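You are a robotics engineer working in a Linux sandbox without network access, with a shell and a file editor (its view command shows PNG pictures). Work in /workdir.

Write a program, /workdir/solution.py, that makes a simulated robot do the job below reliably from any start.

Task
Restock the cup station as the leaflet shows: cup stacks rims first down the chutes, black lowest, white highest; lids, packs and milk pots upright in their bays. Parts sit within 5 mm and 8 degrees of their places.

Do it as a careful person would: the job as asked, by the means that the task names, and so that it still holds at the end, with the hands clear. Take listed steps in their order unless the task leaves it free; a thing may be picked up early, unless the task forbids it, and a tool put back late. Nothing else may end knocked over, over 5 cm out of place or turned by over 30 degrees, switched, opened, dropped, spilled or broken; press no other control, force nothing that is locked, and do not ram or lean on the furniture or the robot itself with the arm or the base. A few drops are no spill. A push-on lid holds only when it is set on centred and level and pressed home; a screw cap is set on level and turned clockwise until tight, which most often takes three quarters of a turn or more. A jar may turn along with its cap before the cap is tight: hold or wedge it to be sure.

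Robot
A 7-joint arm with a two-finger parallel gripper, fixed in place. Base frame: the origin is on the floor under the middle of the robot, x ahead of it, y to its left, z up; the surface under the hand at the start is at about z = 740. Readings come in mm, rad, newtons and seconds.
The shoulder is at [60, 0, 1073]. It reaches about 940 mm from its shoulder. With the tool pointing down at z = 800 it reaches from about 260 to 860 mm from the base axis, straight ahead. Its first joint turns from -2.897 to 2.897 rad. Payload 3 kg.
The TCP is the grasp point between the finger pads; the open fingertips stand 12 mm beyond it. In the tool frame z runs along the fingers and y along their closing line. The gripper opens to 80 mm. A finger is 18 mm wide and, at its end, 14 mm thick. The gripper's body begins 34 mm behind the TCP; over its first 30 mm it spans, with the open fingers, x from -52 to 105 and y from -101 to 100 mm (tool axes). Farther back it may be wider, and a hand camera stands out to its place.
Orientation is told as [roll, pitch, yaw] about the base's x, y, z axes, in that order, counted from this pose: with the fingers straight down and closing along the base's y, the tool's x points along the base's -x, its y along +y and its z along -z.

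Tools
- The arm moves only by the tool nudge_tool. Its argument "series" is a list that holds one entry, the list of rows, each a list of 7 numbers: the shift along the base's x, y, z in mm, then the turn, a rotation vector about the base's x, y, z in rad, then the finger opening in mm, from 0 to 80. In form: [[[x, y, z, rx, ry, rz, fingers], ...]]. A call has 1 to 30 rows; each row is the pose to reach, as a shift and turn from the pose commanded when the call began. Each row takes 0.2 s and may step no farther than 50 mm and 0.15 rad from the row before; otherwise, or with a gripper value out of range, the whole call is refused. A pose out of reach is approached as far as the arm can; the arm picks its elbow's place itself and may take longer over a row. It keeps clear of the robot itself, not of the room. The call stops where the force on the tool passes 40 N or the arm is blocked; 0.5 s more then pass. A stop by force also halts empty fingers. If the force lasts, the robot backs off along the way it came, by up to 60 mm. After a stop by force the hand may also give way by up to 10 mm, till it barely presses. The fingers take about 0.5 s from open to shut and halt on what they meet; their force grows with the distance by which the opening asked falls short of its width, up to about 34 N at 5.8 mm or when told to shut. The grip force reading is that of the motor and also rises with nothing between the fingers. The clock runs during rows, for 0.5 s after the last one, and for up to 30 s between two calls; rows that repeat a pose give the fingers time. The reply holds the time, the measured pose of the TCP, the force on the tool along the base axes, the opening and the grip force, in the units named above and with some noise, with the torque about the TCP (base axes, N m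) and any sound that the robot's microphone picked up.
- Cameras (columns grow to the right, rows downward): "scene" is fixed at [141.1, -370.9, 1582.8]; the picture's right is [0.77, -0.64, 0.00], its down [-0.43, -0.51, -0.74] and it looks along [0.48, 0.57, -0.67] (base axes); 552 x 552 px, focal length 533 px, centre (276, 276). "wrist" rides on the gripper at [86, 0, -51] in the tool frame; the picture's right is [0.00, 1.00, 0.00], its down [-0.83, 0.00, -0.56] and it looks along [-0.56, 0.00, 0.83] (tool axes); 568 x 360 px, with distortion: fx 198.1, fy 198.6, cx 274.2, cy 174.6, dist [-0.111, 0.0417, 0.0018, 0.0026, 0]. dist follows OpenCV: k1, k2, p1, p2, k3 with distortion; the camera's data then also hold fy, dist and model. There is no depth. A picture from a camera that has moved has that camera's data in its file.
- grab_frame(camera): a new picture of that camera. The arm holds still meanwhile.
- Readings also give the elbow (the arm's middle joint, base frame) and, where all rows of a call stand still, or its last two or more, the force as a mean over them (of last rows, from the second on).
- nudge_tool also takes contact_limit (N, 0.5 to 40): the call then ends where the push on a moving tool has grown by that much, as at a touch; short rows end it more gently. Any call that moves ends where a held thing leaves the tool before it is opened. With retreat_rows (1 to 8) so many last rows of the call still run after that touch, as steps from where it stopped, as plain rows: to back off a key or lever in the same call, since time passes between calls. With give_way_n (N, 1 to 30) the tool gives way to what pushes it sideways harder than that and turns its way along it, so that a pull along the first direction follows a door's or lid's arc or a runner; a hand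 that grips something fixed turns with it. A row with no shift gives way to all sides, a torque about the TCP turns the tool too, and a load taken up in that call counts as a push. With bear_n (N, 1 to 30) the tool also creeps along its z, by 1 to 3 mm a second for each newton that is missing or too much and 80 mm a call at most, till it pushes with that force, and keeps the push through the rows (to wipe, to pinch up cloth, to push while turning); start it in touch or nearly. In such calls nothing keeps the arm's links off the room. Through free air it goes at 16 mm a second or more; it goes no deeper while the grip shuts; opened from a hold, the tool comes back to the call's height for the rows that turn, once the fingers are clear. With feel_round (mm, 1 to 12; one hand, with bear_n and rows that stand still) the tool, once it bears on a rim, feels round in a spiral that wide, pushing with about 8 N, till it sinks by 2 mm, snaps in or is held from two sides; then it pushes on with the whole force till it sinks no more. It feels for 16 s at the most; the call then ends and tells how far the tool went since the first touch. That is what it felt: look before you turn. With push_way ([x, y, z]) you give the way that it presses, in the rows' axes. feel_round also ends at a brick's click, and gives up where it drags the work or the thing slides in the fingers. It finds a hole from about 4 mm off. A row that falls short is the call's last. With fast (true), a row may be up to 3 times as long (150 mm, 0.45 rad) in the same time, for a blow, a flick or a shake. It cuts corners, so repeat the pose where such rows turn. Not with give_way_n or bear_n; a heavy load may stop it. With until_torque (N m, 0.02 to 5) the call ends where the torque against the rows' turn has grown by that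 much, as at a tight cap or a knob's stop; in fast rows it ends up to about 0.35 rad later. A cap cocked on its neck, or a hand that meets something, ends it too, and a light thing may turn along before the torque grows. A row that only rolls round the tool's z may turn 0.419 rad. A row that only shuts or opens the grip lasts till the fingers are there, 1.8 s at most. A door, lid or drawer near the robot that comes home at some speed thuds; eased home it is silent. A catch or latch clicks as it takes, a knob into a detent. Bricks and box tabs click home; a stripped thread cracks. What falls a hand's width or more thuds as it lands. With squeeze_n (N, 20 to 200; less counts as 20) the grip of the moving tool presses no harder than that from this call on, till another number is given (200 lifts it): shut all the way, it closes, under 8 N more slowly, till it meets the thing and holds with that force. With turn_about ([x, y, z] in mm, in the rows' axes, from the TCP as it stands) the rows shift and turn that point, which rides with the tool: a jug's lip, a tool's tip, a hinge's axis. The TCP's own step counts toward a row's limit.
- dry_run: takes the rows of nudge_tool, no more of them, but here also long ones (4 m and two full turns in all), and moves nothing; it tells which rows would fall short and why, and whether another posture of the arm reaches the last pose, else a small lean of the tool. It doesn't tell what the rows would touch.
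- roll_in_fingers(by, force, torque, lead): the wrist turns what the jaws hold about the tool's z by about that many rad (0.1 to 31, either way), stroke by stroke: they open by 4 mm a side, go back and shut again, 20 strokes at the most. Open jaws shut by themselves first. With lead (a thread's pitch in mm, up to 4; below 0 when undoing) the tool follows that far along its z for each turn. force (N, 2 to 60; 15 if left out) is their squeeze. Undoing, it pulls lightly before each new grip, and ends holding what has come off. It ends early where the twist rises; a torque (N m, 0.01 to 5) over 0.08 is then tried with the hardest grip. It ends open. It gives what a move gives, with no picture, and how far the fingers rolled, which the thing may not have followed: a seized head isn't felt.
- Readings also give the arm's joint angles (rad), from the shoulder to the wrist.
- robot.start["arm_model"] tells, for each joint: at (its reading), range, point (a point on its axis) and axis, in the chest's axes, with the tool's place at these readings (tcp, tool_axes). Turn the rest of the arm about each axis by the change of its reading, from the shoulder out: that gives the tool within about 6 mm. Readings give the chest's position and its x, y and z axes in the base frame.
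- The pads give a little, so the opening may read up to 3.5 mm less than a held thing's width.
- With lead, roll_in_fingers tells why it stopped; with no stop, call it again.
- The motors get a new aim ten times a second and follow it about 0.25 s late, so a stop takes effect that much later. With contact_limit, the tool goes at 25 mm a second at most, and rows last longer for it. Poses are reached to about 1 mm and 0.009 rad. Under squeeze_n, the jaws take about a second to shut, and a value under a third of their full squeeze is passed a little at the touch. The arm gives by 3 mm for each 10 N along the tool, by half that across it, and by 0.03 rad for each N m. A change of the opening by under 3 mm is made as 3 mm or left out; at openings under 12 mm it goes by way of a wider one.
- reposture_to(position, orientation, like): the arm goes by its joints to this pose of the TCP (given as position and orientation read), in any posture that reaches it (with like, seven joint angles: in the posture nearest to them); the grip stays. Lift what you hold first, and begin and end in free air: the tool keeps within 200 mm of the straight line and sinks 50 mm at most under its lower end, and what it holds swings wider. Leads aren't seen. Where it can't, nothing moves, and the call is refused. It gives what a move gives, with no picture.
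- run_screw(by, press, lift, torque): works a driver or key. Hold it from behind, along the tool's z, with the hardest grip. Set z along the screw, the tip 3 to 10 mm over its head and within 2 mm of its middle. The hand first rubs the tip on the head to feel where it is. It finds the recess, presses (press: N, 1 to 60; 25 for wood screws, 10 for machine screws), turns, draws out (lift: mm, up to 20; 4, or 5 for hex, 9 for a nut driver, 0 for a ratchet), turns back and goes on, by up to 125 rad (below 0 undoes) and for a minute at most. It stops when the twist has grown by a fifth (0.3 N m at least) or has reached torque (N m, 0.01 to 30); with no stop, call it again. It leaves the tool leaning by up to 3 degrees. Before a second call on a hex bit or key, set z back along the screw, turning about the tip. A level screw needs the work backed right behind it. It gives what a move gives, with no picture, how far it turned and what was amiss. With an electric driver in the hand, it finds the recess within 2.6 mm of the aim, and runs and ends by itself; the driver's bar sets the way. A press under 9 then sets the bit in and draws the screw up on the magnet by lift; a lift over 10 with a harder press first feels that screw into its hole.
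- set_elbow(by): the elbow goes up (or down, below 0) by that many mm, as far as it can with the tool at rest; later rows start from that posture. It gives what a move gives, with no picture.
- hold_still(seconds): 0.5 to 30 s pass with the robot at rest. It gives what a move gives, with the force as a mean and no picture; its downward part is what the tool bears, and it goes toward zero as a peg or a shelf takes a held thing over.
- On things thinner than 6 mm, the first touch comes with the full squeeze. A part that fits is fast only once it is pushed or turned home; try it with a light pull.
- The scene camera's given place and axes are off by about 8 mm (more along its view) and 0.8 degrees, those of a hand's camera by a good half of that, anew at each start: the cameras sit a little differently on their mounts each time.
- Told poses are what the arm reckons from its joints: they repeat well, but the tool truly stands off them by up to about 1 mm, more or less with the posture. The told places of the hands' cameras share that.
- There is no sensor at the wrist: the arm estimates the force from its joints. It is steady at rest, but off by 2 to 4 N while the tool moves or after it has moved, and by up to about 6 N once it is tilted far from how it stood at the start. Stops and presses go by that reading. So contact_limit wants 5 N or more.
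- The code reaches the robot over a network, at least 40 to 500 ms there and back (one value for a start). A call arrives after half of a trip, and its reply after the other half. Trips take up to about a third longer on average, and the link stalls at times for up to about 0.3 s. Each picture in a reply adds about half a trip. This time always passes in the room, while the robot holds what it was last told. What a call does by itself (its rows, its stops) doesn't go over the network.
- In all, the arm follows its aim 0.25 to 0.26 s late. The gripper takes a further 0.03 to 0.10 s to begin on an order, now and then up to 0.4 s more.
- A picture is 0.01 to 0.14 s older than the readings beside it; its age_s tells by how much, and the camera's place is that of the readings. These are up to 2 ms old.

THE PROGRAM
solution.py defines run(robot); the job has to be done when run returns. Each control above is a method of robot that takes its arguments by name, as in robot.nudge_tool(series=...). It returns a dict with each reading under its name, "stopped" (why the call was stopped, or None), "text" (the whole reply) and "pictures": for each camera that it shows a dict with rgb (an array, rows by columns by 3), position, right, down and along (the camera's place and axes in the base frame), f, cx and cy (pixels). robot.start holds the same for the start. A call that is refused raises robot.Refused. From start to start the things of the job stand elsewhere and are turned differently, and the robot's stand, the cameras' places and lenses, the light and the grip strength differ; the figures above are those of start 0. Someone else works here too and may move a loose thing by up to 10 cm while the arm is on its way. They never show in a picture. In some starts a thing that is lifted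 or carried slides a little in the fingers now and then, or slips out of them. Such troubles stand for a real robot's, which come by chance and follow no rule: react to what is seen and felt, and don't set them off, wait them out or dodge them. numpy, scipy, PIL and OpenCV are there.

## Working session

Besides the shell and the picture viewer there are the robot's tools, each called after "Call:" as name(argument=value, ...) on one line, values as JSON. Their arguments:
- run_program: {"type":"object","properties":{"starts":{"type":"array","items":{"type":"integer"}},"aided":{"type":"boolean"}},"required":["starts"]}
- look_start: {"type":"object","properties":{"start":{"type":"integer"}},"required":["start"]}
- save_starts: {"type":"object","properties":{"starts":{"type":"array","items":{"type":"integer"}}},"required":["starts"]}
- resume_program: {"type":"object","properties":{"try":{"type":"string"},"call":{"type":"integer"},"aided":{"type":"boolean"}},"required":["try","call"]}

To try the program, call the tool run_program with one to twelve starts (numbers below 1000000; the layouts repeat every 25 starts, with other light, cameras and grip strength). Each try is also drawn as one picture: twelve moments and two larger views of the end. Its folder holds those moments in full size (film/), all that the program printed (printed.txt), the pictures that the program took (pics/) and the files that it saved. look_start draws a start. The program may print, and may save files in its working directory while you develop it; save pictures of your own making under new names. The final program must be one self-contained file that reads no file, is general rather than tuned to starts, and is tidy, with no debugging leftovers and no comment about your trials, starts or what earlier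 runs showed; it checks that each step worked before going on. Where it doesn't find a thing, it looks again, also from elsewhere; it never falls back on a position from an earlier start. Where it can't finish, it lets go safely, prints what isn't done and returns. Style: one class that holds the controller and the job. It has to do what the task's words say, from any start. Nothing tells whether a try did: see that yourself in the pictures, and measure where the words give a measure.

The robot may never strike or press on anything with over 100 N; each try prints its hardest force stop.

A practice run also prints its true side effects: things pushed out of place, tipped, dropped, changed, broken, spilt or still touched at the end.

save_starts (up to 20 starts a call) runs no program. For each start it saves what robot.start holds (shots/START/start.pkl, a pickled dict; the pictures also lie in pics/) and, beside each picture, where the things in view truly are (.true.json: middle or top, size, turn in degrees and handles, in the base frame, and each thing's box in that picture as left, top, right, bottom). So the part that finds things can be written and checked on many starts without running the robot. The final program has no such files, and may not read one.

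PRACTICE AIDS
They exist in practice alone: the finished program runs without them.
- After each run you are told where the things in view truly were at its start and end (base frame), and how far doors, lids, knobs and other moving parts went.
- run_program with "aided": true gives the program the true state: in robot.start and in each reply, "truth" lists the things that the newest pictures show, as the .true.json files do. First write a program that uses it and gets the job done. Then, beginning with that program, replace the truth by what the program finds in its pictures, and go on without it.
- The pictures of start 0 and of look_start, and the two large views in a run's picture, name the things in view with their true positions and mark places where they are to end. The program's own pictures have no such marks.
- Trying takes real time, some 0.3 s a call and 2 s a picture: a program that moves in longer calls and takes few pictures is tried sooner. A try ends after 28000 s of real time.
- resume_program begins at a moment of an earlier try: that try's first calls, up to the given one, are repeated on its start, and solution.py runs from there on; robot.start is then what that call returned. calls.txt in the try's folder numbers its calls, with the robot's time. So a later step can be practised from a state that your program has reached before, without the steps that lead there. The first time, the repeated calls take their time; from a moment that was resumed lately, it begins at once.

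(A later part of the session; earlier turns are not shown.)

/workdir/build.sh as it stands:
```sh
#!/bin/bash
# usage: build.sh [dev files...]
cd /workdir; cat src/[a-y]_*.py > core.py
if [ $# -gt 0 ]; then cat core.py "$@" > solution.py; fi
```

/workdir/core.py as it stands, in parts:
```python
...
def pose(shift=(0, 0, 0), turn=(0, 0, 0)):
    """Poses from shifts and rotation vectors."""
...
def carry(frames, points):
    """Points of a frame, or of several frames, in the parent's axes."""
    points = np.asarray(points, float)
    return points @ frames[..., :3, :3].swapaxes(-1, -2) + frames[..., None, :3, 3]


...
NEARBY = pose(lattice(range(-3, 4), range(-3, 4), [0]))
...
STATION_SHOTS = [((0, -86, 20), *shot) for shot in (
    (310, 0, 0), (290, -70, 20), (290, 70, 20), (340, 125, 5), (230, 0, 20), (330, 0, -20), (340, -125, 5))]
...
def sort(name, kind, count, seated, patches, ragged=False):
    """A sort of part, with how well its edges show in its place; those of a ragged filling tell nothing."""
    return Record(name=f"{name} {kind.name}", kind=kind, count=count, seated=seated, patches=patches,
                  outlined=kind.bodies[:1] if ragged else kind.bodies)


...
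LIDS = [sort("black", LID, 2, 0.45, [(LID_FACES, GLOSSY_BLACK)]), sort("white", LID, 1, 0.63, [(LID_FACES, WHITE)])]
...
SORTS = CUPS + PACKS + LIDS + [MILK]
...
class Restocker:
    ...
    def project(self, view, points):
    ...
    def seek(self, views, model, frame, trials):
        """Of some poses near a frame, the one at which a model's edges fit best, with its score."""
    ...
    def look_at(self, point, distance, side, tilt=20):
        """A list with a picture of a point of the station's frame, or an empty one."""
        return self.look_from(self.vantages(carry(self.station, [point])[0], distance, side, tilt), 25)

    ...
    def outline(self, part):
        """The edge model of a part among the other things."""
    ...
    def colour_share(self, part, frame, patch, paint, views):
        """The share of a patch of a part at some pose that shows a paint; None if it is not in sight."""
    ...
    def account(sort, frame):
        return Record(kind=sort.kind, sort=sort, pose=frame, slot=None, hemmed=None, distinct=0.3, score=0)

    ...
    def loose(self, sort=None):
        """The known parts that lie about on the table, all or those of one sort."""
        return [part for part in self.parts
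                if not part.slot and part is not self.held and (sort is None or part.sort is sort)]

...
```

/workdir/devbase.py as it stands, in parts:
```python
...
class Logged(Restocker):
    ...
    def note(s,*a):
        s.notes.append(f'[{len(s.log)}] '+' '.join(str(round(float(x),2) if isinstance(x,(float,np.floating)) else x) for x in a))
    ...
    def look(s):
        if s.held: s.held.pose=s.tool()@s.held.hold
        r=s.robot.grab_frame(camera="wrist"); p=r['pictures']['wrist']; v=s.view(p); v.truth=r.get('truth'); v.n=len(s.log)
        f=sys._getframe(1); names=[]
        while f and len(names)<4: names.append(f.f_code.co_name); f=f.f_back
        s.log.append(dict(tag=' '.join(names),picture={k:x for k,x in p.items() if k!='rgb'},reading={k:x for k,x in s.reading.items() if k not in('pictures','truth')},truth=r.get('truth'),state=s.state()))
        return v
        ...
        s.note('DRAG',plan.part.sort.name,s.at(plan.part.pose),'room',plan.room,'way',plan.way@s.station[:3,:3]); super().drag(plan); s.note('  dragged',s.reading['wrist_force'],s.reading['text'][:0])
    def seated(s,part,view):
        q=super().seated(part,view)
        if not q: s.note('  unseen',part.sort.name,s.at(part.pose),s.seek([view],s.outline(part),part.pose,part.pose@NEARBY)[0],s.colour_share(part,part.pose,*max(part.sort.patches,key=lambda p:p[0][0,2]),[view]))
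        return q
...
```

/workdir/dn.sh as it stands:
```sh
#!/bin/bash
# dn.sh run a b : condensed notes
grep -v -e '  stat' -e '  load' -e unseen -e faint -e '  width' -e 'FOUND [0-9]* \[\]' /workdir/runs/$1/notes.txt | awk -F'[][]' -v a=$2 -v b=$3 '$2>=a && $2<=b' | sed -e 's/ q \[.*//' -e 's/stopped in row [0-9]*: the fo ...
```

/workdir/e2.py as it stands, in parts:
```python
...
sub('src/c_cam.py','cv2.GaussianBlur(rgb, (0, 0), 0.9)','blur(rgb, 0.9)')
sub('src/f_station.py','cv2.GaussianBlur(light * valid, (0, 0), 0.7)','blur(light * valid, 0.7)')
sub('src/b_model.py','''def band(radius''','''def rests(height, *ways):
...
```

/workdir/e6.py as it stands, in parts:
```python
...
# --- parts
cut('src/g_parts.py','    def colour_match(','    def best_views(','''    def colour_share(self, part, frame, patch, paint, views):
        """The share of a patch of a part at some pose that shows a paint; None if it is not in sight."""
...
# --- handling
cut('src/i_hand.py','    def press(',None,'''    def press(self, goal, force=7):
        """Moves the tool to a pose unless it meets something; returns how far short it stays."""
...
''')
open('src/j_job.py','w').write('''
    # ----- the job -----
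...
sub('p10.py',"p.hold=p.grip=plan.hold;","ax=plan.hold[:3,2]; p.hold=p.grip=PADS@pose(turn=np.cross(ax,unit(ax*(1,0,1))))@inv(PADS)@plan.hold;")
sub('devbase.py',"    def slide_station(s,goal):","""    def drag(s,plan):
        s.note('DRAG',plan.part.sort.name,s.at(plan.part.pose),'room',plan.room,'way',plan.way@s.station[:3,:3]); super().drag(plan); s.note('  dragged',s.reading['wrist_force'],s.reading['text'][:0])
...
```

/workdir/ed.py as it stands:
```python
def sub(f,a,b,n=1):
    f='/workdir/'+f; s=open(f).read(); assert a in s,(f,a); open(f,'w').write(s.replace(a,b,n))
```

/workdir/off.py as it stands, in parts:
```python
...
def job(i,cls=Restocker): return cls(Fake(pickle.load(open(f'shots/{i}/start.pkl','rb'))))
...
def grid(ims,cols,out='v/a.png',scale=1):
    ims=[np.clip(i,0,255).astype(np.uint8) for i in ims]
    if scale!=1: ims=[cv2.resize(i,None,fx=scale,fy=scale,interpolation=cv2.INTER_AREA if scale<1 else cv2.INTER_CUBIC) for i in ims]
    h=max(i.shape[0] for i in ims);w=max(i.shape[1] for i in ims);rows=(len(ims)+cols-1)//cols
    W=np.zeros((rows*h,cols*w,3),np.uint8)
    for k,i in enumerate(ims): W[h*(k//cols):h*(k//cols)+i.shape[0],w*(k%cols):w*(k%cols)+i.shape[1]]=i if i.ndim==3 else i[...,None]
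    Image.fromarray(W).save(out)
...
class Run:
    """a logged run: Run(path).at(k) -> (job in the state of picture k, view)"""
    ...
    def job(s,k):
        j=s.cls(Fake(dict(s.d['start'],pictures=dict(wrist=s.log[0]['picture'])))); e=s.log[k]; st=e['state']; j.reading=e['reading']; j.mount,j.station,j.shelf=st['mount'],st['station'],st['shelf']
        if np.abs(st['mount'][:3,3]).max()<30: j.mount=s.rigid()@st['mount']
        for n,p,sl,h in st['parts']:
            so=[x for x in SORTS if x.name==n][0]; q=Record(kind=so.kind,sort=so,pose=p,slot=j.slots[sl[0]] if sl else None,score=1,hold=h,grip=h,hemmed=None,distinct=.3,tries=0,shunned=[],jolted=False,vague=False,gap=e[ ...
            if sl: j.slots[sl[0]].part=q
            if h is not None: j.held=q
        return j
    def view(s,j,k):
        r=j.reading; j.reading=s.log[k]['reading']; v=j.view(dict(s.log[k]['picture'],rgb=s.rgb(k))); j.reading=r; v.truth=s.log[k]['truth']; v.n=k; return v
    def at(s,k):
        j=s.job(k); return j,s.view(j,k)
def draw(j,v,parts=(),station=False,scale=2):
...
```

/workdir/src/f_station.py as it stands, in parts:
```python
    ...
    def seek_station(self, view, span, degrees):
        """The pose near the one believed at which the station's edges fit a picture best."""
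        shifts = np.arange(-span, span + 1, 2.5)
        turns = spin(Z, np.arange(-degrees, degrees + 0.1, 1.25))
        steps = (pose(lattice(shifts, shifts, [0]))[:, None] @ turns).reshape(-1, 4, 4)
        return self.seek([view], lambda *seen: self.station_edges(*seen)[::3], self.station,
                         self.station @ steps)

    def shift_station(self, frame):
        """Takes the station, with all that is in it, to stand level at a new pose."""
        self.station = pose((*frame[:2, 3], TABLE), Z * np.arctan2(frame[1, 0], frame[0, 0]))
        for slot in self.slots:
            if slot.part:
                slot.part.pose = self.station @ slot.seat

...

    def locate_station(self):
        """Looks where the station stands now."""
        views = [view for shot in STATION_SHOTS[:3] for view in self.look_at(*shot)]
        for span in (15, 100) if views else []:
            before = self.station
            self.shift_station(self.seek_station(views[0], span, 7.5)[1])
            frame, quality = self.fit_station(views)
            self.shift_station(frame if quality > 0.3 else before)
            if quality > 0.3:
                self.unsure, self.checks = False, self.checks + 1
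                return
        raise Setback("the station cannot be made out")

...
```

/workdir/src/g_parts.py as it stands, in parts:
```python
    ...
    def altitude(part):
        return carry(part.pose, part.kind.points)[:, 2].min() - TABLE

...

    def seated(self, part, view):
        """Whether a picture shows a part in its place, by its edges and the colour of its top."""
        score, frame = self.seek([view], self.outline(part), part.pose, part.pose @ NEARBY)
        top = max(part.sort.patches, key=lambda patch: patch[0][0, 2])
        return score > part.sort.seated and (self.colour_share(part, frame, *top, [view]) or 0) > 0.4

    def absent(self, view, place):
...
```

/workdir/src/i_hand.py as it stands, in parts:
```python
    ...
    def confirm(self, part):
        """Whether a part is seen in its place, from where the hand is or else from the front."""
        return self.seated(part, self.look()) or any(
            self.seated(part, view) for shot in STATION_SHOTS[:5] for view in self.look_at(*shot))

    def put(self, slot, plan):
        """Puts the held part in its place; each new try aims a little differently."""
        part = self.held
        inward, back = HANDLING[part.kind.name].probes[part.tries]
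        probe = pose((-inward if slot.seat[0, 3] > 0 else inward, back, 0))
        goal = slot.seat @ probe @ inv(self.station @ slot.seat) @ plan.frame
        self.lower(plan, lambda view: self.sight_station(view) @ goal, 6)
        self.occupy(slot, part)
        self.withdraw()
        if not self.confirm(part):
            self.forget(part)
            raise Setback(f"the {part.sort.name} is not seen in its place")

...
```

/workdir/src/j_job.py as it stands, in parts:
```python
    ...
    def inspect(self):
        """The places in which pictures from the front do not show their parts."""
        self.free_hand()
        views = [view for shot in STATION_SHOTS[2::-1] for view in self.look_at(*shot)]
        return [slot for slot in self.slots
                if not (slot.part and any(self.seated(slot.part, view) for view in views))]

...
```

```bash
cd /workdir && ./build.sh && cat > a1.py <<'E'
from off import *
# seated scores in the inspection pictures, per slot
import collections
for name in sys.argv[1:]:
    r=Run(name); ks=[k for k,e in enumerate(r.log) if 'inspect' in e['tag']][-3:]
    if not ks: continue
    j=r.job(ks[-1]); vs=[r.view(j,k) for k in ks]; out=[]
    for n,sl in enumerate(j.slots):
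        p=sl.part
        if not p: continue
        sc=[]
        for v in vs:
            s,f=j.seek([v],j.outline(p),p.pose,p.pose@NEARBY); top=max(p.sort.patches,key=lambda q:q[0][0,2]); c=j.colour_share(p,f,*top,[v]); sc.append((round(s,2),None if c is None else round(c,2),len(j.outline(p)(v,p.pose))))
        ok=sum(s>p.sort.seated and (c or 0)>.4 for s,c,_ in sc)
        if ok<3: out.append(f'{n}:{ok} {[(float(a),b and float(b),c) for a,b,c in sc]}')
    print(name,len(ks),' | '.join(out))
E
cat par.sh; ls runs | tail -60 | tr '\n' ' '; python a1.py 021_start10{0,1,2,3,5,6,7,8,9} 028_start1{24,26,28,32}
```

```text
#!/bin/bash
# par.sh script args... : splits args over two processes
export OMP_NUM_THREADS=1; cd /workdir; s=$1; shift; a=(); b=(); k=0
for x in "$@"; do if [ $((k%2)) = 0 ]; then a+=($x); else b+=($x); fi; k=$((k+1)); done
(timeout 570 python3 -u $s "${a[@]}" > v/pa.txt 2>&1 &  timeout 570 python3 -u $s "${b[@]}" > v/pb.txt 2>&1; wait); cat v/pa.txt v/pb.txt
016_start34 017_start28 017_start31 018_start25 018_start35 018_start37 018_start39 018_start41 018_start42 019_start43 019_start44 019_start45 019_start46 019_start49 019_start51 019_start55 019_start58 020_start52 020_start54 020_start56 020_start59 020_start61 021_start100 021_start101 021_start102 021_start103 021_start104 021_start105 021_start106 021_start107 021_start108 021_start109 021_start110 021_start111 023_start112 023_start113 023_start114 023_start115 023_start116 023_start117 023_start118 023_start119 023_start120 023_start121 023_start122 023_start123 024_start123 025_start114 026_start113 027_start104 028_start119 028_start124 028_start125 028_start126 028_start127 028_start128 028_start129 028_start132 028_start134 028_start135 021_start100 3 0:2 [(0.81, 1.0, 70), (0.0, None,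 0), (0.67, 1.0, 94)] | 1:2 [(0.74, 1.0, 73), (0.0, None, 0), (0.79, 1.0, 96)] | 2:1 [(0.0, None, 0), (0.0, None, 0), (0.64, 1.0, 81)] | 3:2 [(0.0, None, 0), (0.77, 1.0, 54), (0.7, 1.0, 96)] | 4:2 [(0.0, None, 0), (0.76, 1.0, 70), (0.74, 1.0, 97)] | 5:1 [(0.0, None, 0), (0.0, None, 0), (0.8, 1.0, 64)] | 6:2 [(0.68, 0.2, 51), (0.73, 0.75, 71), (0.58, 0.92, 64)] | 8:2 [(0.66, 1.0, 25), (0.54, None, 26), (0.53, 1.0, 25)] | 12:2 [(0.41, 1.0, 141), (0.59, 1.0, 136), (0.49, 1.0, 105)]
021_start101 3 0:2 [(0.79, 1.0, 76), (0.0, None, 0), (0.7, 1.0, 94)] | 1:2 [(0.8, 1.0, 114), (0.0, None, 0), (0.79, 1.0, 94)] | 2:1 [(0.19, None, 4), (0.0, None, 0), (0.67, 1.0, 91)] | 3:1 [(0.0, None, 0), (0.72, None, 43), (0.7, 1.0, 97)] | 4:2 [(0.0, None, 0), (0.77, 1.0, 112), (0.73, 1.0, 97)] | 5:1 [(0.0, None, 0), (0.05, None, 1), (0.72, 1.0, 91)] | 6:2 [(0.65, 0.4, 46), (0.73, 0.67, 72), (0.58, 0.92, 63)] | 12:1 [(0.42, 1.0, 139), (0.57, 1.0, 140), (0.41, 1.0, 102)] | 13:1 [(0.53, 1.0, 142), (0.29, 1.0, 139), (0.34, 1.0, 108)]
021_start102 3 0:2 [(0.75, 1.0, 51), (0.0, None, 0), (0.74, 1.0, 96)] | 1:2 [(0.75, 1.0, 82), (0.0, None, 0), (0.82, 1.0, 98)] | 2:1 [(0.0, None, 0), (0.0, None, 0), (0.8, 1.0, 62)] | 3:2 [(0.0, None, 0), (0.82, 1.0, 70), (0.72, 1.0, 95)] | 4:2 [(0.0, None, 0), (0.73, 1.0, 72), (0.77, 1.0, 96)] | 5:1 [(0.0, None, 0), (0.0, None, 0), (0.85, 1.0, 54)] | 6:2 [(0.69, None, 55), (0.75, 0.58, 72), (0.62, 1.0, 69)] | 8:2 [(0.72, 1.0, 25), (0.62, 0.22, 26), (0.64, 1.0, 24)] | 12:2 [(0.42, 1.0, 140), (0.62, 1.0, 141), (0.49, 1.0, 108)] | 13:1 [(0.57, 1.0, 137), (0.41, 1.0, 140), (0.45, 1.0, 105)]
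021_start103 3 0:2 [(0.74, 1.0, 62), (0.0, None, 0), (0.7, 1.0, 100)] | 1:2 [(0.82, 1.0, 119), (0.0, None, 0), (0.75, 1.0, 99)] | 2:1 [(0.1, None, 2), (0.0, None, 0), (0.69, 1.0, 86)] | 3:2 [(0.0, None, 0), (0.8, 1.0, 98), (0.7, 1.0, 98)] | 4:2 [(0.0, None, 0), (0.76, 1.0, 120), (0.73, 1.0, 99)] | 5:1 [(0.0, None, 0), (0.05, None, 1), (0.86, 1.0, 53)] | 8:2 [(0.61, 1.0, 26), (0.5, None, 27), (0.61, 1.0, 24)] | 12:1 [(0.36, 1.0, 146), (0.55, 1.0, 144), (0.37, 0.95, 112)] | 13:1 [(0.49, 1.0, 142), (0.35, 1.0, 145), (0.32, 1.0, 107)] | 17:2 [(0.73, 1.0, 82), (0.83, 1.0, 82), (0.59, 0.5, 70)]
021_start105 3 0:2 [(0.8, 1.0, 63), (0.0, None, 0), (0.78, 1.0, 96)] | 1:2 [(0.76, 1.0, 62), (0.0, None, 0), (0.77, 1.0, 97)] | 2:1 [(0.0, None, 0), (0.0, None, 0), (0.82, 1.0, 52)] | 3:2 [(0.0, None, 0), (0.84, 1.0, 64), (0.72, 1.0, 95)] | 4:2 [(0.0, None, 0), (0.74, 1.0, 71), (0.79, 1.0, 97)] | 5:1 [(0.0, None, 0), (0.0, None, 0), (0.82, 1.0, 57)] | 6:2 [(0.74, None, 48), (0.69, 0.67, 71), (0.65, 0.92, 68)] | 8:2 [(0.77, 1.0, 25), (0.6, None, 26), (0.54, 1.0, 25)] | 12:2 [(0.43, 1.0, 142), (0.56, 1.0, 136), (0.48, 1.0, 107)] | 13:1 [(0.58, 1.0, 137), (0.39, 1.0, 141), (0.44, 1.0, 108)]
021_start106 3 0:2 [(0.8, 1.0, 78), (0.0, None, 0), (0.68, 1.0, 96)] | 1:2 [(0.79, 1.0, 115), (0.0, None, 0), (0.72, 1.0, 96)] | 2:1 [(0.15, None, 3), (0.0, None, 0), (0.65, 1.0, 87)] | 3:2 [(0.0, None, 0), (0.68, 1.0, 64), (0.71, 1.0, 97)] | 4:2 [(0.0, None, 0), (0.78, 1.0, 111), (0.73, 1.0, 97)] | 5:1 [(0.0, None, 0), (0.05, None, 1), (0.71, 1.0, 91)] | 6:2 [(0.57, 0.22, 60), (0.7, 0.67, 72), (0.62, 0.92, 64)] | 12:1 [(0.42, 1.0, 140), (0.48, 1.0, 140), (0.42, 1.0, 104)] | 13:1 [(0.55, 1.0, 142), (0.28, 1.0, 142), (0.41, 1.0, 108)]
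021_start107 3 0:2 [(0.73, 1.0, 51), (0.0, None, 0), (0.79, 1.0, 96)] | 1:2 [(0.8, 1.0, 114), (0.0, None, 0), (0.8, 1.0, 97)] | 2:1 [(0.1, None, 2), (0.0, None, 0), (0.73, 1.0, 76)] | 3:2 [(0.0, None, 0), (0.79, 1.0, 77), (0.73, 1.0, 96)] | 4:2 [(0.0, None, 0), (0.81, 1.0, 88), (0.82, 1.0, 96)] | 5:1 [(0.0, None, 0), (0.0, None, 0), (0.81, 1.0, 63)] | 6:2 [(0.67, None, 63), (0.76, 0.75, 75), (0.65, 0.92, 69)] | 8:2 [(0.7, 1.0, 26), (0.63, None, 25), (0.61, 1.0, 25)] | 17:2 [(0.9, 0.94, 79), (0.89, 0.38, 79), (0.93, 0.69, 68)]
021_start109 3 0:2 [(0.84, 1.0, 66), (0.0, None, 0), (0.74, 1.0, 96)] | 1:2 [(0.78, 1.0, 99), (0.0, None, 0), (0.8, 1.0, 98)] | 2:1 [(0.05, None, 1), (0.0, None, 0), (0.76, 1.0, 72)] | 3:2 [(0.0, None, 0), (0.79, 1.0, 71), (0.77, 1.0, 96)] | 4:2 [(0.0, None, 0), (0.76, 1.0, 96), (0.79, 1.0, 96)] | 5:1 [(0.0, None, 0), (0.0, None, 0), (0.75, 1.0, 74)] | 6:2 [(0.72, None, 54), (0.76, 0.75, 74), (0.69, 0.83, 68)] | 8:2 [(0.74, 1.0, 26), (0.7, None, 26), (0.54, 1.0, 24)] | 13:2 [(0.62, 1.0, 140), (0.44, 1.0, 140), (0.5, 1.0, 108)]
028_start124 3 0:2 [(0.76, 1.0, 50), (0.0, None, 0), (0.69, 1.0, 96)] | 1:2 [(0.78, 1.0, 84), (0.0, None, 0), (0.78, 1.0, 99)] | 2:1 [(0.0, None, 0), (0.0, None, 0), (0.7, 1.0, 91)] | 3:2 [(0.0, None, 0), (0.79, 1.0, 79), (0.76, 1.0, 95)] | 4:2 [(0.0, None, 0), (0.74, 1.0, 86), (0.79, 1.0, 96)] | 5:1 [(0.0, None, 0), (0.0, None, 0), (0.69, 1.0, 90)] | 8:2 [(0.7, 1.0, 25), (0.6, None, 25), (0.56, 1.0, 24)] | 12:2 [(0.4, 1.0, 140), (0.57, 1.0, 142), (0.5, 1.0, 108)] | 13:2 [(0.57, 1.0, 140), (0.29, 1.0, 139), (0.47, 1.0, 105)]
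028_start126 3 0:2 [(0.78, 1.0, 70), (0.0, None, 0), (0.77, 1.0, 94)] | 1:2 [(0.7, 1.0, 74), (0.0, None, 0), (0.75, 1.0, 96)] | 2:1 [(0.0, None, 0), (0.0, None, 0), (0.63, 1.0, 91)] | 3:2 [(0.0, None, 0), (0.77, 1.0, 52), (0.78, 1.0, 96)] | 4:2 [(0.0, None, 0), (0.8, 1.0, 81), (0.77, 1.0, 97)] | 5:1 [(0.0, None, 0), (0.0, None, 0), (0.74, 1.0, 67)] | 6:2 [(0.73, None, 48), (0.72, 0.75, 71), (0.55, 0.92, 64)] | 12:2 [(0.43, 1.0, 139), (0.56, 1.0, 137), (0.46, 1.0, 105)] | 13:1 [(0.56, 1.0, 140), (0.39, 1.0, 139), (0.43, 1.0, 107)]
028_start128 3 0:2 [(0.81, 1.0, 55), (0.0, None, 0), (0.78, 1.0, 95)] | 1:2 [(0.76, 1.0, 44), (0.0, None, 0), (0.83, 1.0, 97)] | 2:1 [(0.0, None, 0), (0.0, None, 0), (0.67, 1.0, 87)] | 3:2 [(0.0, None, 0), (0.86, 1.0, 68), (0.81, 1.0, 95)] | 4:2 [(0.0, None, 0), (0.78, 1.0, 44), (0.79, 1.0, 96)] | 5:1 [(0.0, None, 0), (0.0, None, 0), (0.83, 1.0, 56)] | 6:2 [(0.73, None, 51), (0.79, 0.83, 71), (0.61, 0.92, 68)] | 8:2 [(0.75, 1.0, 24), (0.74, None, 26), (0.68, 1.0, 25)] | 17:2 [(0.89, 0.75, 78), (0.9, 0.44, 78), (0.94, 0.38, 66)]
028_start132 3 0:2 [(0.78, 1.0, 49), (0.0, None, 0), (0.72, 1.0, 94)] | 1:2 [(0.77, 1.0, 74), (0.0, None, 0), (0.83, 1.0, 96)] | 2:1 [(0.0, None, 0), (0.0, None, 0), (0.78, 1.0, 71)] | 3:2 [(0.0, None, 0), (0.78, 1.0, 73), (0.73, 1.0, 95)] | 4:2 [(0.0, None, 0), (0.73, 1.0, 66), (0.72, 1.0, 94)] | 5:1 [(0.0, None, 0), (0.0, None, 0), (0.8, 1.0, 60)] | 6:2 [(0.69, None, 51), (0.76, 0.83, 72), (0.59, 0.92, 69)] | 8:2 [(0.68, 1.0, 25), (0.63, None, 24), (0.6, 1.0, 25)] | 13:2 [(0.59, 1.0, 139), (0.42, 1.0, 135), (0.5, 1.0, 103)] | 17:2 [(0.88, 0.88, 78), (0.87, 0.38, 78), (0.92, 0.88, 67)]
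```

```bash
cd /workdir && cat > a2.py <<'E'
from off import *
r=Run('028_start119')
for k in range(158,164): print(k,r.log[k]['tag'])
j=r.job(161); p=j.slots[9].part; ims=[]
for k in (159,160,161):
    v=r.view(j,k); s,f=j.seek([v],j.outline(p),p.pose,p.pose@NEARBY); top=max(p.sort.patches,key=lambda q:q[0][0,2]); print(k,s,j.colour_share(p,f,*top,[v]),len(j.outline(p)(v,p.pose))); ims.append(draw(j,v,[p]))
grid(ims,2,scale=.75)
E
python a2.py
```

```text
158 look_from look_at search advance
159 look_from look_at search advance
160 look_from look_at search advance
161 confirm search advance advance
162 reach take take fetch
163 reach take take fetch
159 0.09466190801450344 0.5833333333333334 21
160 0.5321920271919495 0.6666666666666666 62
161 0.54472230847994 0.6666666666666666 62
```

View /workdir/v/a.png

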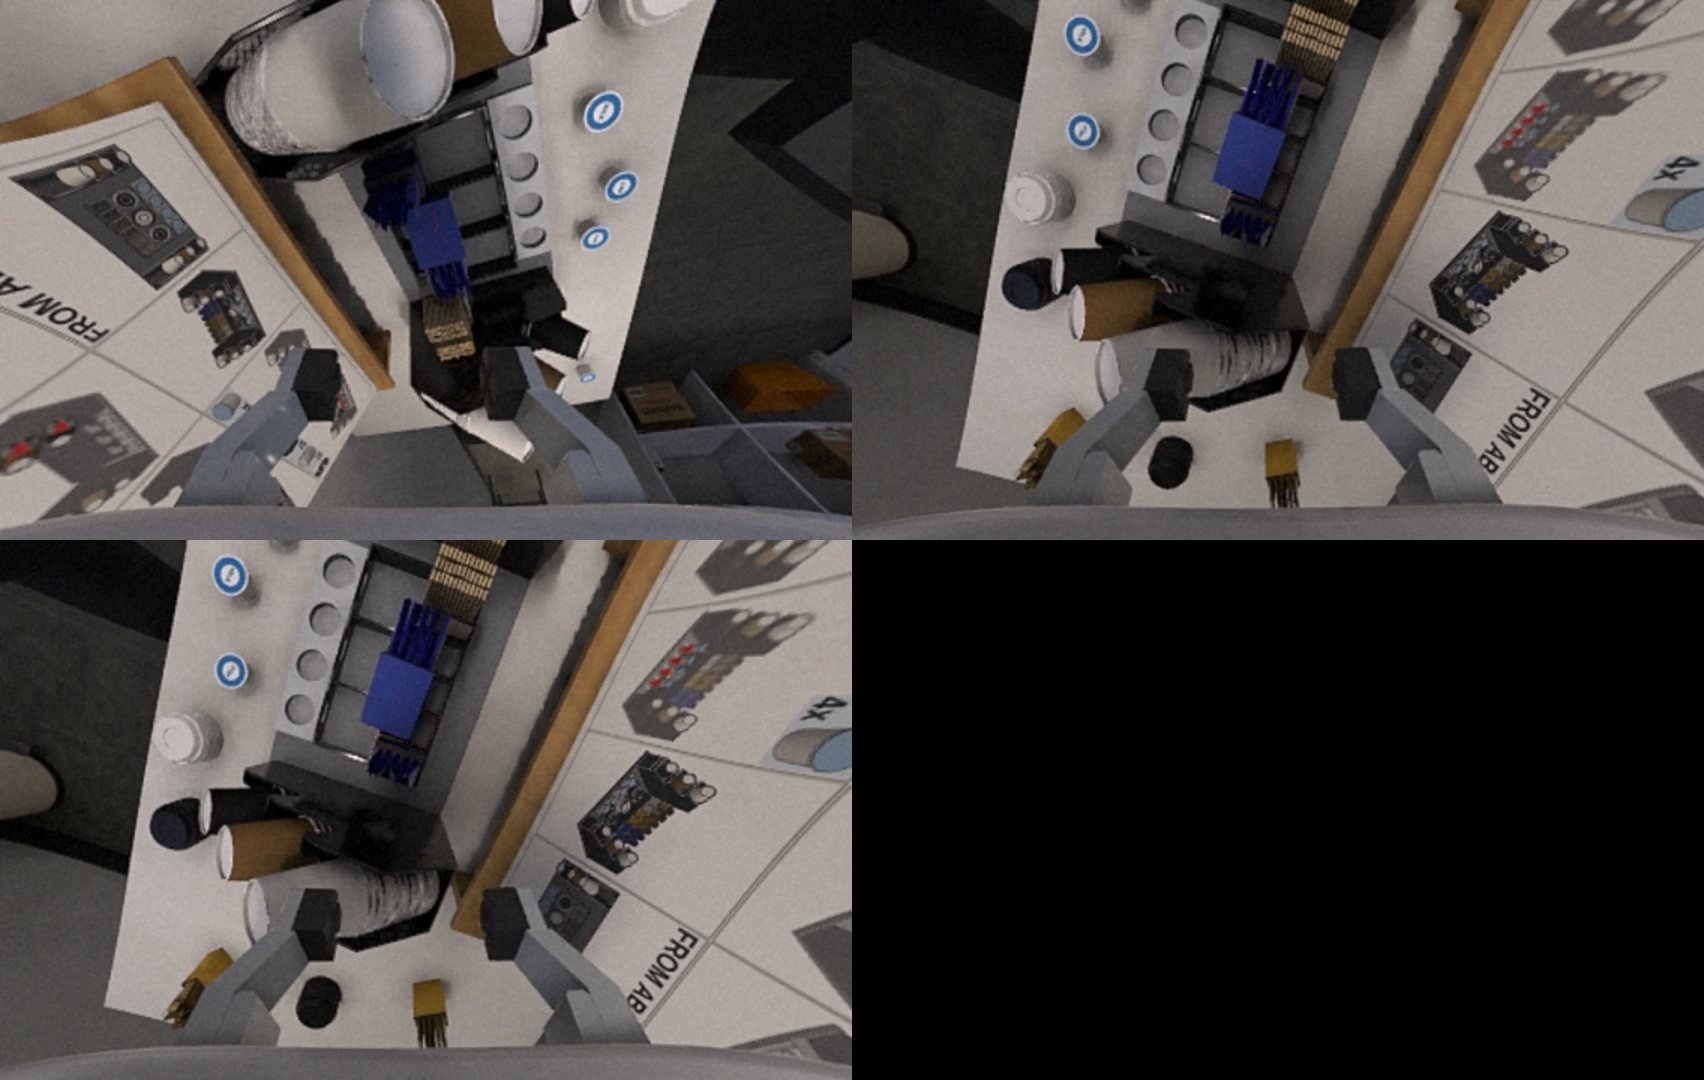

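```bash
cd /workdir && cat > a1.py <<'E'
from off import *
import collections,os
res=collections.defaultdict(list)
for name in sys.argv[1:]:
    if not os.path.exists(f'runs/{name}/log.pkl'): continue
    r=Run(name); ks=[k for k,e in enumerate(r.log) if 'inspect' in e['tag']][-3:]
    if len(ks)<3: continue
    try: j=r.job(ks[-1])
    except Exception as e: continue
    vs=[r.view(j,k) for k in ks]
    for n,sl in enumerate(j.slots):
        p=sl.part
        if not p: continue
        s,f=j.seek(vs,j.outline(p),p.pose,p.pose@NEARBY); top=max(p.sort.patches,key=lambda q:q[0][0,2]); c=j.colour_share(p,f,*top,vs)
        res[p.sort.name].append((round(s/p.sort.seated,2),round(c or 0,2),name[4:],n))
for k,v in res.items(): print(k,len(v),[(float(a),n,m) for a,b,n,m in sorted(v)[:4]],'col',sorted(float(x[1]) for x in v)[:4])
E
python a1.py $(ls runs | grep -E '^0(19|20|21|23|28)_')
cat > a2.py <<'E'
from off import *
r=Run('028_start119')
j=r.job(161); p=j.slots[9].part
vs=[r.view(j,k) for k in (158,159,160)]
print([round(j.seek([v],j.outline(p),p.pose,p.pose@NEARBY)[0],2) for v in vs], j.seek(vs,j.outline(p),p.pose,p.pose@NEARBY)[0]/p.sort.seated)
ks=[k for k in range(166,200) if 'compare' in r.log[k]['tag']][:7]; vs=[r.view(j,k) for k in ks]; print(ks,[round(j.seek([v],j.outline(p),p.pose,p.pose@NEARBY)[0],2) for v in vs], j.seek(vs[:3],j.outline(p),p.pose,p.pose@NEARBY)[0]/p.sort.seated)
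E
python a2.py
```

```text
black cup stack 62 [(1.23, 'start106', 3), (1.24, 'start101', 3), (1.24, 'start55', 0), (1.26, 'start103', 0)] col [1.0, 1.0, 1.0, 1.0]
brown cup stack 62 [(1.27, 'start132', 4), (1.28, 'start101', 4), (1.28, 'start126', 1), (1.29, 'start104', 1)] col [1.0, 1.0, 1.0, 1.0]
white cup stack 61 [(1.15, 'start126', 2), (1.16, 'start100', 2), (1.18, 'start106', 2), (1.2, 'start110', 2)] col [1.0, 1.0, 1.0, 1.0]
stirrer pack 61 [(1.25, 'start103', 7), (1.31, 'start55', 7), (1.33, 'start100', 6), (1.33, 'start54', 7)] col [0.61, 0.64, 0.66, 0.68]
coffee pack 61 [(1.14, 'start106', 8), (1.2, 'start100', 8), (1.23, 'start54', 8), (1.25, 'start103', 8)] col [0.78, 0.79, 0.84, 0.85]
sugar pack 62 [(1.32, 'start54', 10), (1.35, 'start55', 10), (1.36, 'start103', 10), (1.36, 'start52', 10)] col [0.86, 0.89, 0.89, 0.89]
black lid stack 59 [(0.62, 'start54', 13), (0.8, 'start55', 13), (0.81, 'start55', 12), (0.85, 'start103', 13)] col [0.98, 1.0, 1.0, 1.0]
white lid stack 29 [(1.32, 'start55', 14), (1.33, 'start101', 14), (1.33, 'start51', 14), (1.33, 'start54', 14)] col [0.91, 0.91, 0.91, 0.91]
milk pot 121 [(1.07, 'start103', 17), (1.27, 'start104', 17), (1.3, 'start103', 18), (1.3, 'start54', 17)] col [0.52, 0.56, 0.56, 0.58]
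[np.float64(0.19), np.float64(0.09), np.float64(0.53)] 0.6533863361496617Traceback (most recent call last):
  File "/workdir/a2.py", line 6, in <module>
    ks=[k for k in range(166,200) if 'compare' in r.log[k]['tag']][:7]; vs=[r.view(j,k) for k in ks]; print(ks,[round(j.seek([v],j.outline(p),p.pose,p.pose@NEARBY)[0],2) for v in vs], j.seek(vs[:3],j.outline(p),p.pose,p.pose@NEARBY)[0]/p.sort.seated)
                                                  ~~~~~^^^
IndexError: list index out of range
```

```bash
cd /workdir && cat > e.py <<'E'
from ed import sub
sub('src/g_parts.py','''    def seated(self, part, view):
        """Whether a picture shows a part in its place, by its edges and the colour of its top."""
        score, frame = self.seek([view], self.outline(part), part.pose, part.pose @ NEARBY)
        top = max(part.sort.patches, key=lambda patch: patch[0][0, 2])
        return score > part.sort.seated and (self.colour_share(part, frame, *top, [view]) or 0) > 0.4
''','''    def seated(self, part, views):
        """Whether pictures show a part in its place, by its edges and the colour of its top.

        They have to agree, but for a black lid stack, whose edges show from some sides only.
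        """
        if part.sort is LIDS[0] and len(views) > 1:
            return any(self.seated(part, [view]) for view in views)
        score, frame = self.seek(views, self.outline(part), part.pose, part.pose @ NEARBY)
        top = max(part.sort.patches, key=lambda patch: patch[0][0, 2])
        return score > part.sort.seated and (self.colour_share(part, frame, *top, views) or 0) > 0.4
''')
sub('src/i_hand.py','''        return self.seated(part, self.look()) or any(
            self.seated(part, view) for shot in STATION_SHOTS[:5] for view in self.look_at(*shot))''','''        return self.seated(part, [self.look()]) or any(
            self.seated(part, self.look_at(*shot)) for shot in STATION_SHOTS[:5])''')
sub('src/j_job.py','''                if not self.confirm(part):
                    self.parts.pop()''','''                if not self.seated(part, self.front_views()):
                    self.parts.pop()''')
sub('src/j_job.py','''        views = [view for shot in STATION_SHOTS[2::-1] for view in self.look_at(*shot)]
        return [slot for slot in self.slots
                if not (slot.part and any(self.seated(slot.part, view) for view in views))]''','''        views = self.front_views()
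        return [slot for slot in self.slots if not (slot.part and self.seated(slot.part, views))]''')
sub('src/f_station.py','''        views = [view for shot in STATION_SHOTS[:3] for view in self.look_at(*shot)]
        for span in (15, 100) if views else []:
            before = self.station
            self.shift_station(self.seek_station(views[0], span, 7.5)[1])''','''        views = self.front_views()
        for span in (15, 100) if views else []:
            before = self.station
            self.shift_station(self.seek_station(views[-1], span, 7.5)[1])''')
sub('src/f_station.py','''    def locate_station(self):''','''    def front_views(self):
        """Pictures of the station from its right, its left and its front."""
        return [view for shot in STATION_SHOTS[2::-1] for view in self.look_at(*shot)]

    def locate_station(self):''')
sub('devbase.py','''    def seated(s,part,view):
        q=super().seated(part,view)
        if not q: s.note('  unseen',part.sort.name,s.at(part.pose),s.seek([view],s.outline(part),part.pose,part.pose@NEARBY)[0],s.colour_share(part,part.pose,*max(part.sort.patches,key=lambda p:p[0][0,2]),[view]))''','''    def seated(s,part,views):
        q=super().seated(part,views)
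        if not q: s.note('  unseen',len(views),part.sort.name,s.at(part.pose),s.seek(views,s.outline(part),part.pose,part.pose@NEARBY)[0],s.colour_share(part,part.pose,*max(part.sort.patches,key=lambda p:p[0][0,2]),views))''')
E
python e.py; ./build.sh; cat r3.py; cat > a3.py <<'E'
from off import *
ims=[]
for name,k in (('028_start125',86),('028_start127',155)):
    r=Run(name); j=r.job(k); p=[p for p in j.loose() if j.altitude(p)>5][0]; L=inv(j.station)@p.pose; print(L.round(2))
    ks=[i for i in range(k-12,k) if 'compare' in r.log[i]['tag']]; print(ks)
    for i in ks[:1]+ks[2:3]:
        v=r.view(j,i); im=draw(j,v,[p],scale=3); c=(j.project(v,carry(p.pose,[50*Z]))[0]*3).astype(int); y0=max(0,c[1]-250); x0=max(0,c[0]-350); ims.append(im[y0:y0+500,x0:x0+700])
grid(ims,2)
E
python a3.py
```

```text
from off import *
ims=[]
for a in sys.argv[2:]:
    n,ks=a.split(':'); r=Run(n)
    for k in ks.split(','): ims.append(up(r.rgb(int(k))))
grid(ims,int(sys.argv[1]),scale=0.8 if int(sys.argv[1])>2 else 1)Traceback (most recent call last):
  File "/workdir/a3.py", line 4, in <module>
    r=Run(name); j=r.job(k); p=[p for p in j.loose() if j.altitude(p)>5][0]; L=inv(j.station)@p.pose; print(L.round(2))
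                               ~~~~~~~~~~~~~~~~~~~~~~~~~~~~~~~~~~~~~~~~~^^^
IndexError: list index out of range
```

```bash
cd /workdir && ./dn.sh 028_start125 70 110; echo; ./dn.sh 028_start127 140 175; python x6.py 028_start125 028_start127
```

```text
[70] PUT [7] room 12.0
[70] DROP 7 stirrer pack [-44. 23. 110.]
[70] ! dropped
[79] HUNT ['stirrer pack']
[86] FOUND 19 [('stirrer pack', [-42, -26, 22], 0.8, 0.4)]
[86] ! there is no way to bring a stirrer pack to its place
[95] HUNT ['stirrer pack']
[102] FOUND 19 [('stirrer pack', [-42, -25, 22], 0.84, 0.4)]
[102] ! there is no way to bring a stirrer pack to its place

[148] HUNT ['sugar pack']
[155] FOUND 19 [('sugar pack', [42, -25, 22], 0.86, 0.4)]
[155] ! there is no way to bring a sugar pack to its place
[164] HUNT ['sugar pack']
[171] FOUND 19 [('sugar pack', [42, -24, 23], 0.86, 0.4)]
[171] ! there is no way to bring a sugar pack to its place
```

```bash
cd /workdir && cat > a3.py <<'E'
from off import *
ims=[]; cases=[]
for name,k in (('028_start125',86),('028_start127',155)):
    r=Run(name); j=r.job(k); st=r.log[k]['state']; print([(n,(inv(j.station)@p)[:3].round(2)) for n,p in st['lost']])
    n,P=st['lost'][0]; p=j.account([s for s in SORTS if s.name==n][0],P)
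    ks=[i for i in range(k-12,k) if 'compare' in r.log[i]['tag']]; print(ks)
    for i in ks[:1]+ks[2:3]:
        v=r.view(j,i); im=draw(j,v,[p],scale=3); c=(j.project(v,carry(p.pose,[50*Z]))[0]*3).astype(int); y0=max(0,c[1]-250); x0=max(0,c[0]-350); ims.append(im[y0:y0+500,x0:x0+700])
grid(ims,2)
E
python a3.py
```

```text
[('stirrer pack', array([[  0.42,  -0.01,  -0.91, -41.54],
       [  0.04,   1.  ,   0.  , -26.  ],
       [  0.91,  -0.03,   0.42,  22.11]]))]
[79, 80, 81, 82, 83, 84, 85]
[('sugar pack', array([[  0.4 ,   0.  ,   0.92,  41.72],
       [ -0.01,   1.  ,   0.01, -24.72],
       [ -0.92,  -0.01,   0.4 ,  22.45]]))]
[148, 149, 150, 151, 152, 153, 154]
```

View /workdir/v/a.png

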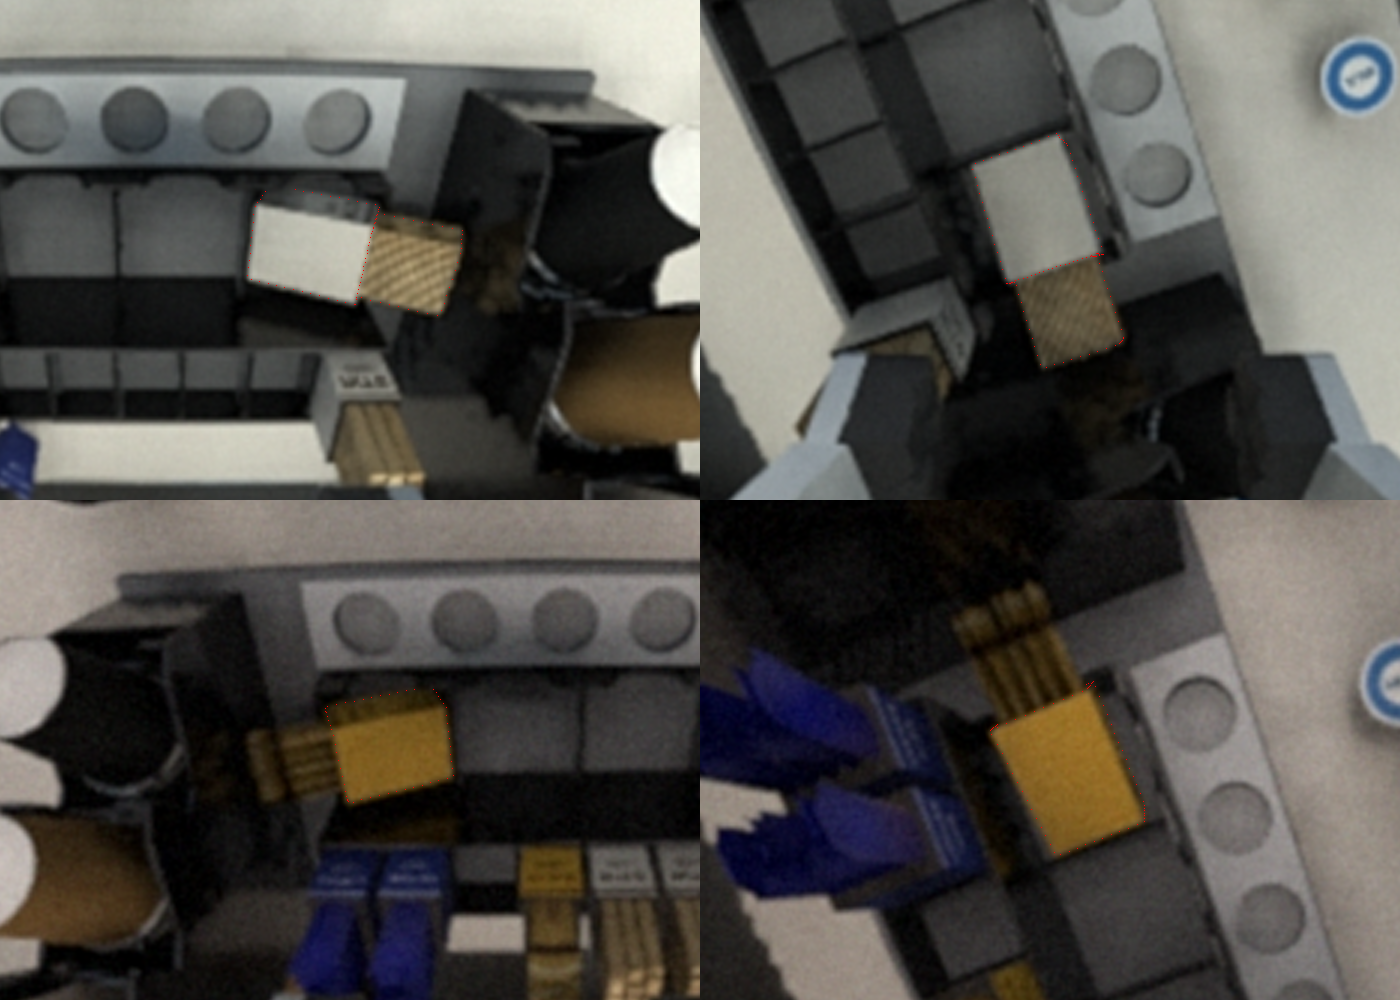

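```bash
cd /workdir && cat src/*.py > v/final.py && awk 'length>120{print FILENAME": "FNR": "length}' src/*.py; python - <<'E'
import ast,re,collections
src=open('/workdir/v/final.py').read(); t=ast.parse(src)
names=collections.Counter(re.findall(r'[A-Za-z_]\w*',src))
for n in ast.walk(t):
    if isinstance(n,(ast.FunctionDef,ast.ClassDef)) and names[n.name]<2: print('unused def',n.name)
for n in t.body:
    if isinstance(n,ast.Assign):
        for x in ast.walk(n.targets[0]):
            if isinstance(x,ast.Name) and names[x.id]<2: print('unused const',x.id)
    if isinstance(n,(ast.Import,ast.ImportFrom)):
        for a in n.names:
            if names[a.asname or a.name]<2: print('unused import',a.name)
for f in ast.walk(t):
    if isinstance(f,ast.FunctionDef):
        st={x.id for x in ast.walk(f) if isinstance(x,ast.Name) and isinstance(x.ctx,ast.Store)}|{a.arg for a in f.args.args}; ld={x.id for x in ast.walk(f) if isinstance(x,ast.Name) and isinstance(x.ctx,ast.Load)}
        if st-ld-{'_'}: print(f.name,st-ld-{'_'})
at_st={x.attr for x in ast.walk(t) if isinstance(x,ast.Attribute) and isinstance(x.ctx,ast.Store)}|{k.arg for c in ast.walk(t) if isinstance(c,ast.Call) and getattr(c.func,'id','')=='Record' for k in c.keywords}
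at_ld={x.attr for x in ast.walk(t) if isinstance(x,ast.Attribute) and isinstance(x.ctx,ast.Load)}
print('attrs never read',at_st-at_ld)
E
cat src/z_run.py; python -m pyflakes v/final.py 2>&1 | head; grep -n '^$' -B1 -A1 v/final.py | grep -c . ; python - <<'E'
L=open('/workdir/v/final.py').read().split('\n')
for i,l in enumerate(L):
    if '# -----' in l or l.startswith(('def ','class ')): 
        b=0
        while L[i-1-b]=='': b+=1
        if b!=(1 if '# --' in l else 2): print(i,b,l)
E
```

```text
unused def __init__
attrs never read set()


def run(robot):
    Restocker(robot).restock()
python3.13: No module named pyflakes
928
```

```bash
cd /workdir && grep -l -e 'ERR' runs/0[12][0-9]_*/notes.txt | while read f; do echo $f $(tail -2 $f | head -1 | cut -c1-100); done | tail -25; ./build.sh devbase.py && python -c "import solution"
```

```text
runs/011_start1/notes.txt <run_path>.Setback: no free way for the arm
runs/011_start2/notes.txt <run_path>.Setback: no free way for the arm
runs/012_start2/notes.txt <run_path>.Setback: the white cup stack does not go in
runs/012_start22/notes.txt <run_path>.Setback: the brown cup stack does not go in
runs/012_start23/notes.txt <run_path>.Setback: the black cup stack does not go in
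runs/012_start3/notes.txt <run_path>.Setback: the brown cup stack does not go in
runs/020_start56/notes.txt RuntimeError: time cap
runs/020_start59/notes.txt RuntimeError: time cap
runs/023_start112/notes.txt RuntimeError: slot 4 unfilled
runs/023_start113/notes.txt RuntimeError: slot 4 unfilled
runs/023_start114/notes.txt RuntimeError: slot 6 unfilled
runs/023_start116/notes.txt RuntimeError: slot 9 unfilled
runs/023_start117/notes.txt RuntimeError: slot 11 unfilled
runs/023_start120/notes.txt RuntimeError: slot 7 unfilled
runs/023_start123/notes.txt RuntimeError: slot 9 unfilled
runs/028_start119/notes.txt RuntimeError: time cap
runs/028_start125/notes.txt RuntimeError: slot 7 unfilled
runs/028_start127/notes.txt RuntimeError: slot 11 unfilled
runs/028_start129/notes.txt RuntimeError: time cap
runs/028_start134/notes.txt RuntimeError: slot 5 unfilled
runs/028_start135/notes.txt RuntimeError: slot 7 unfilled
```

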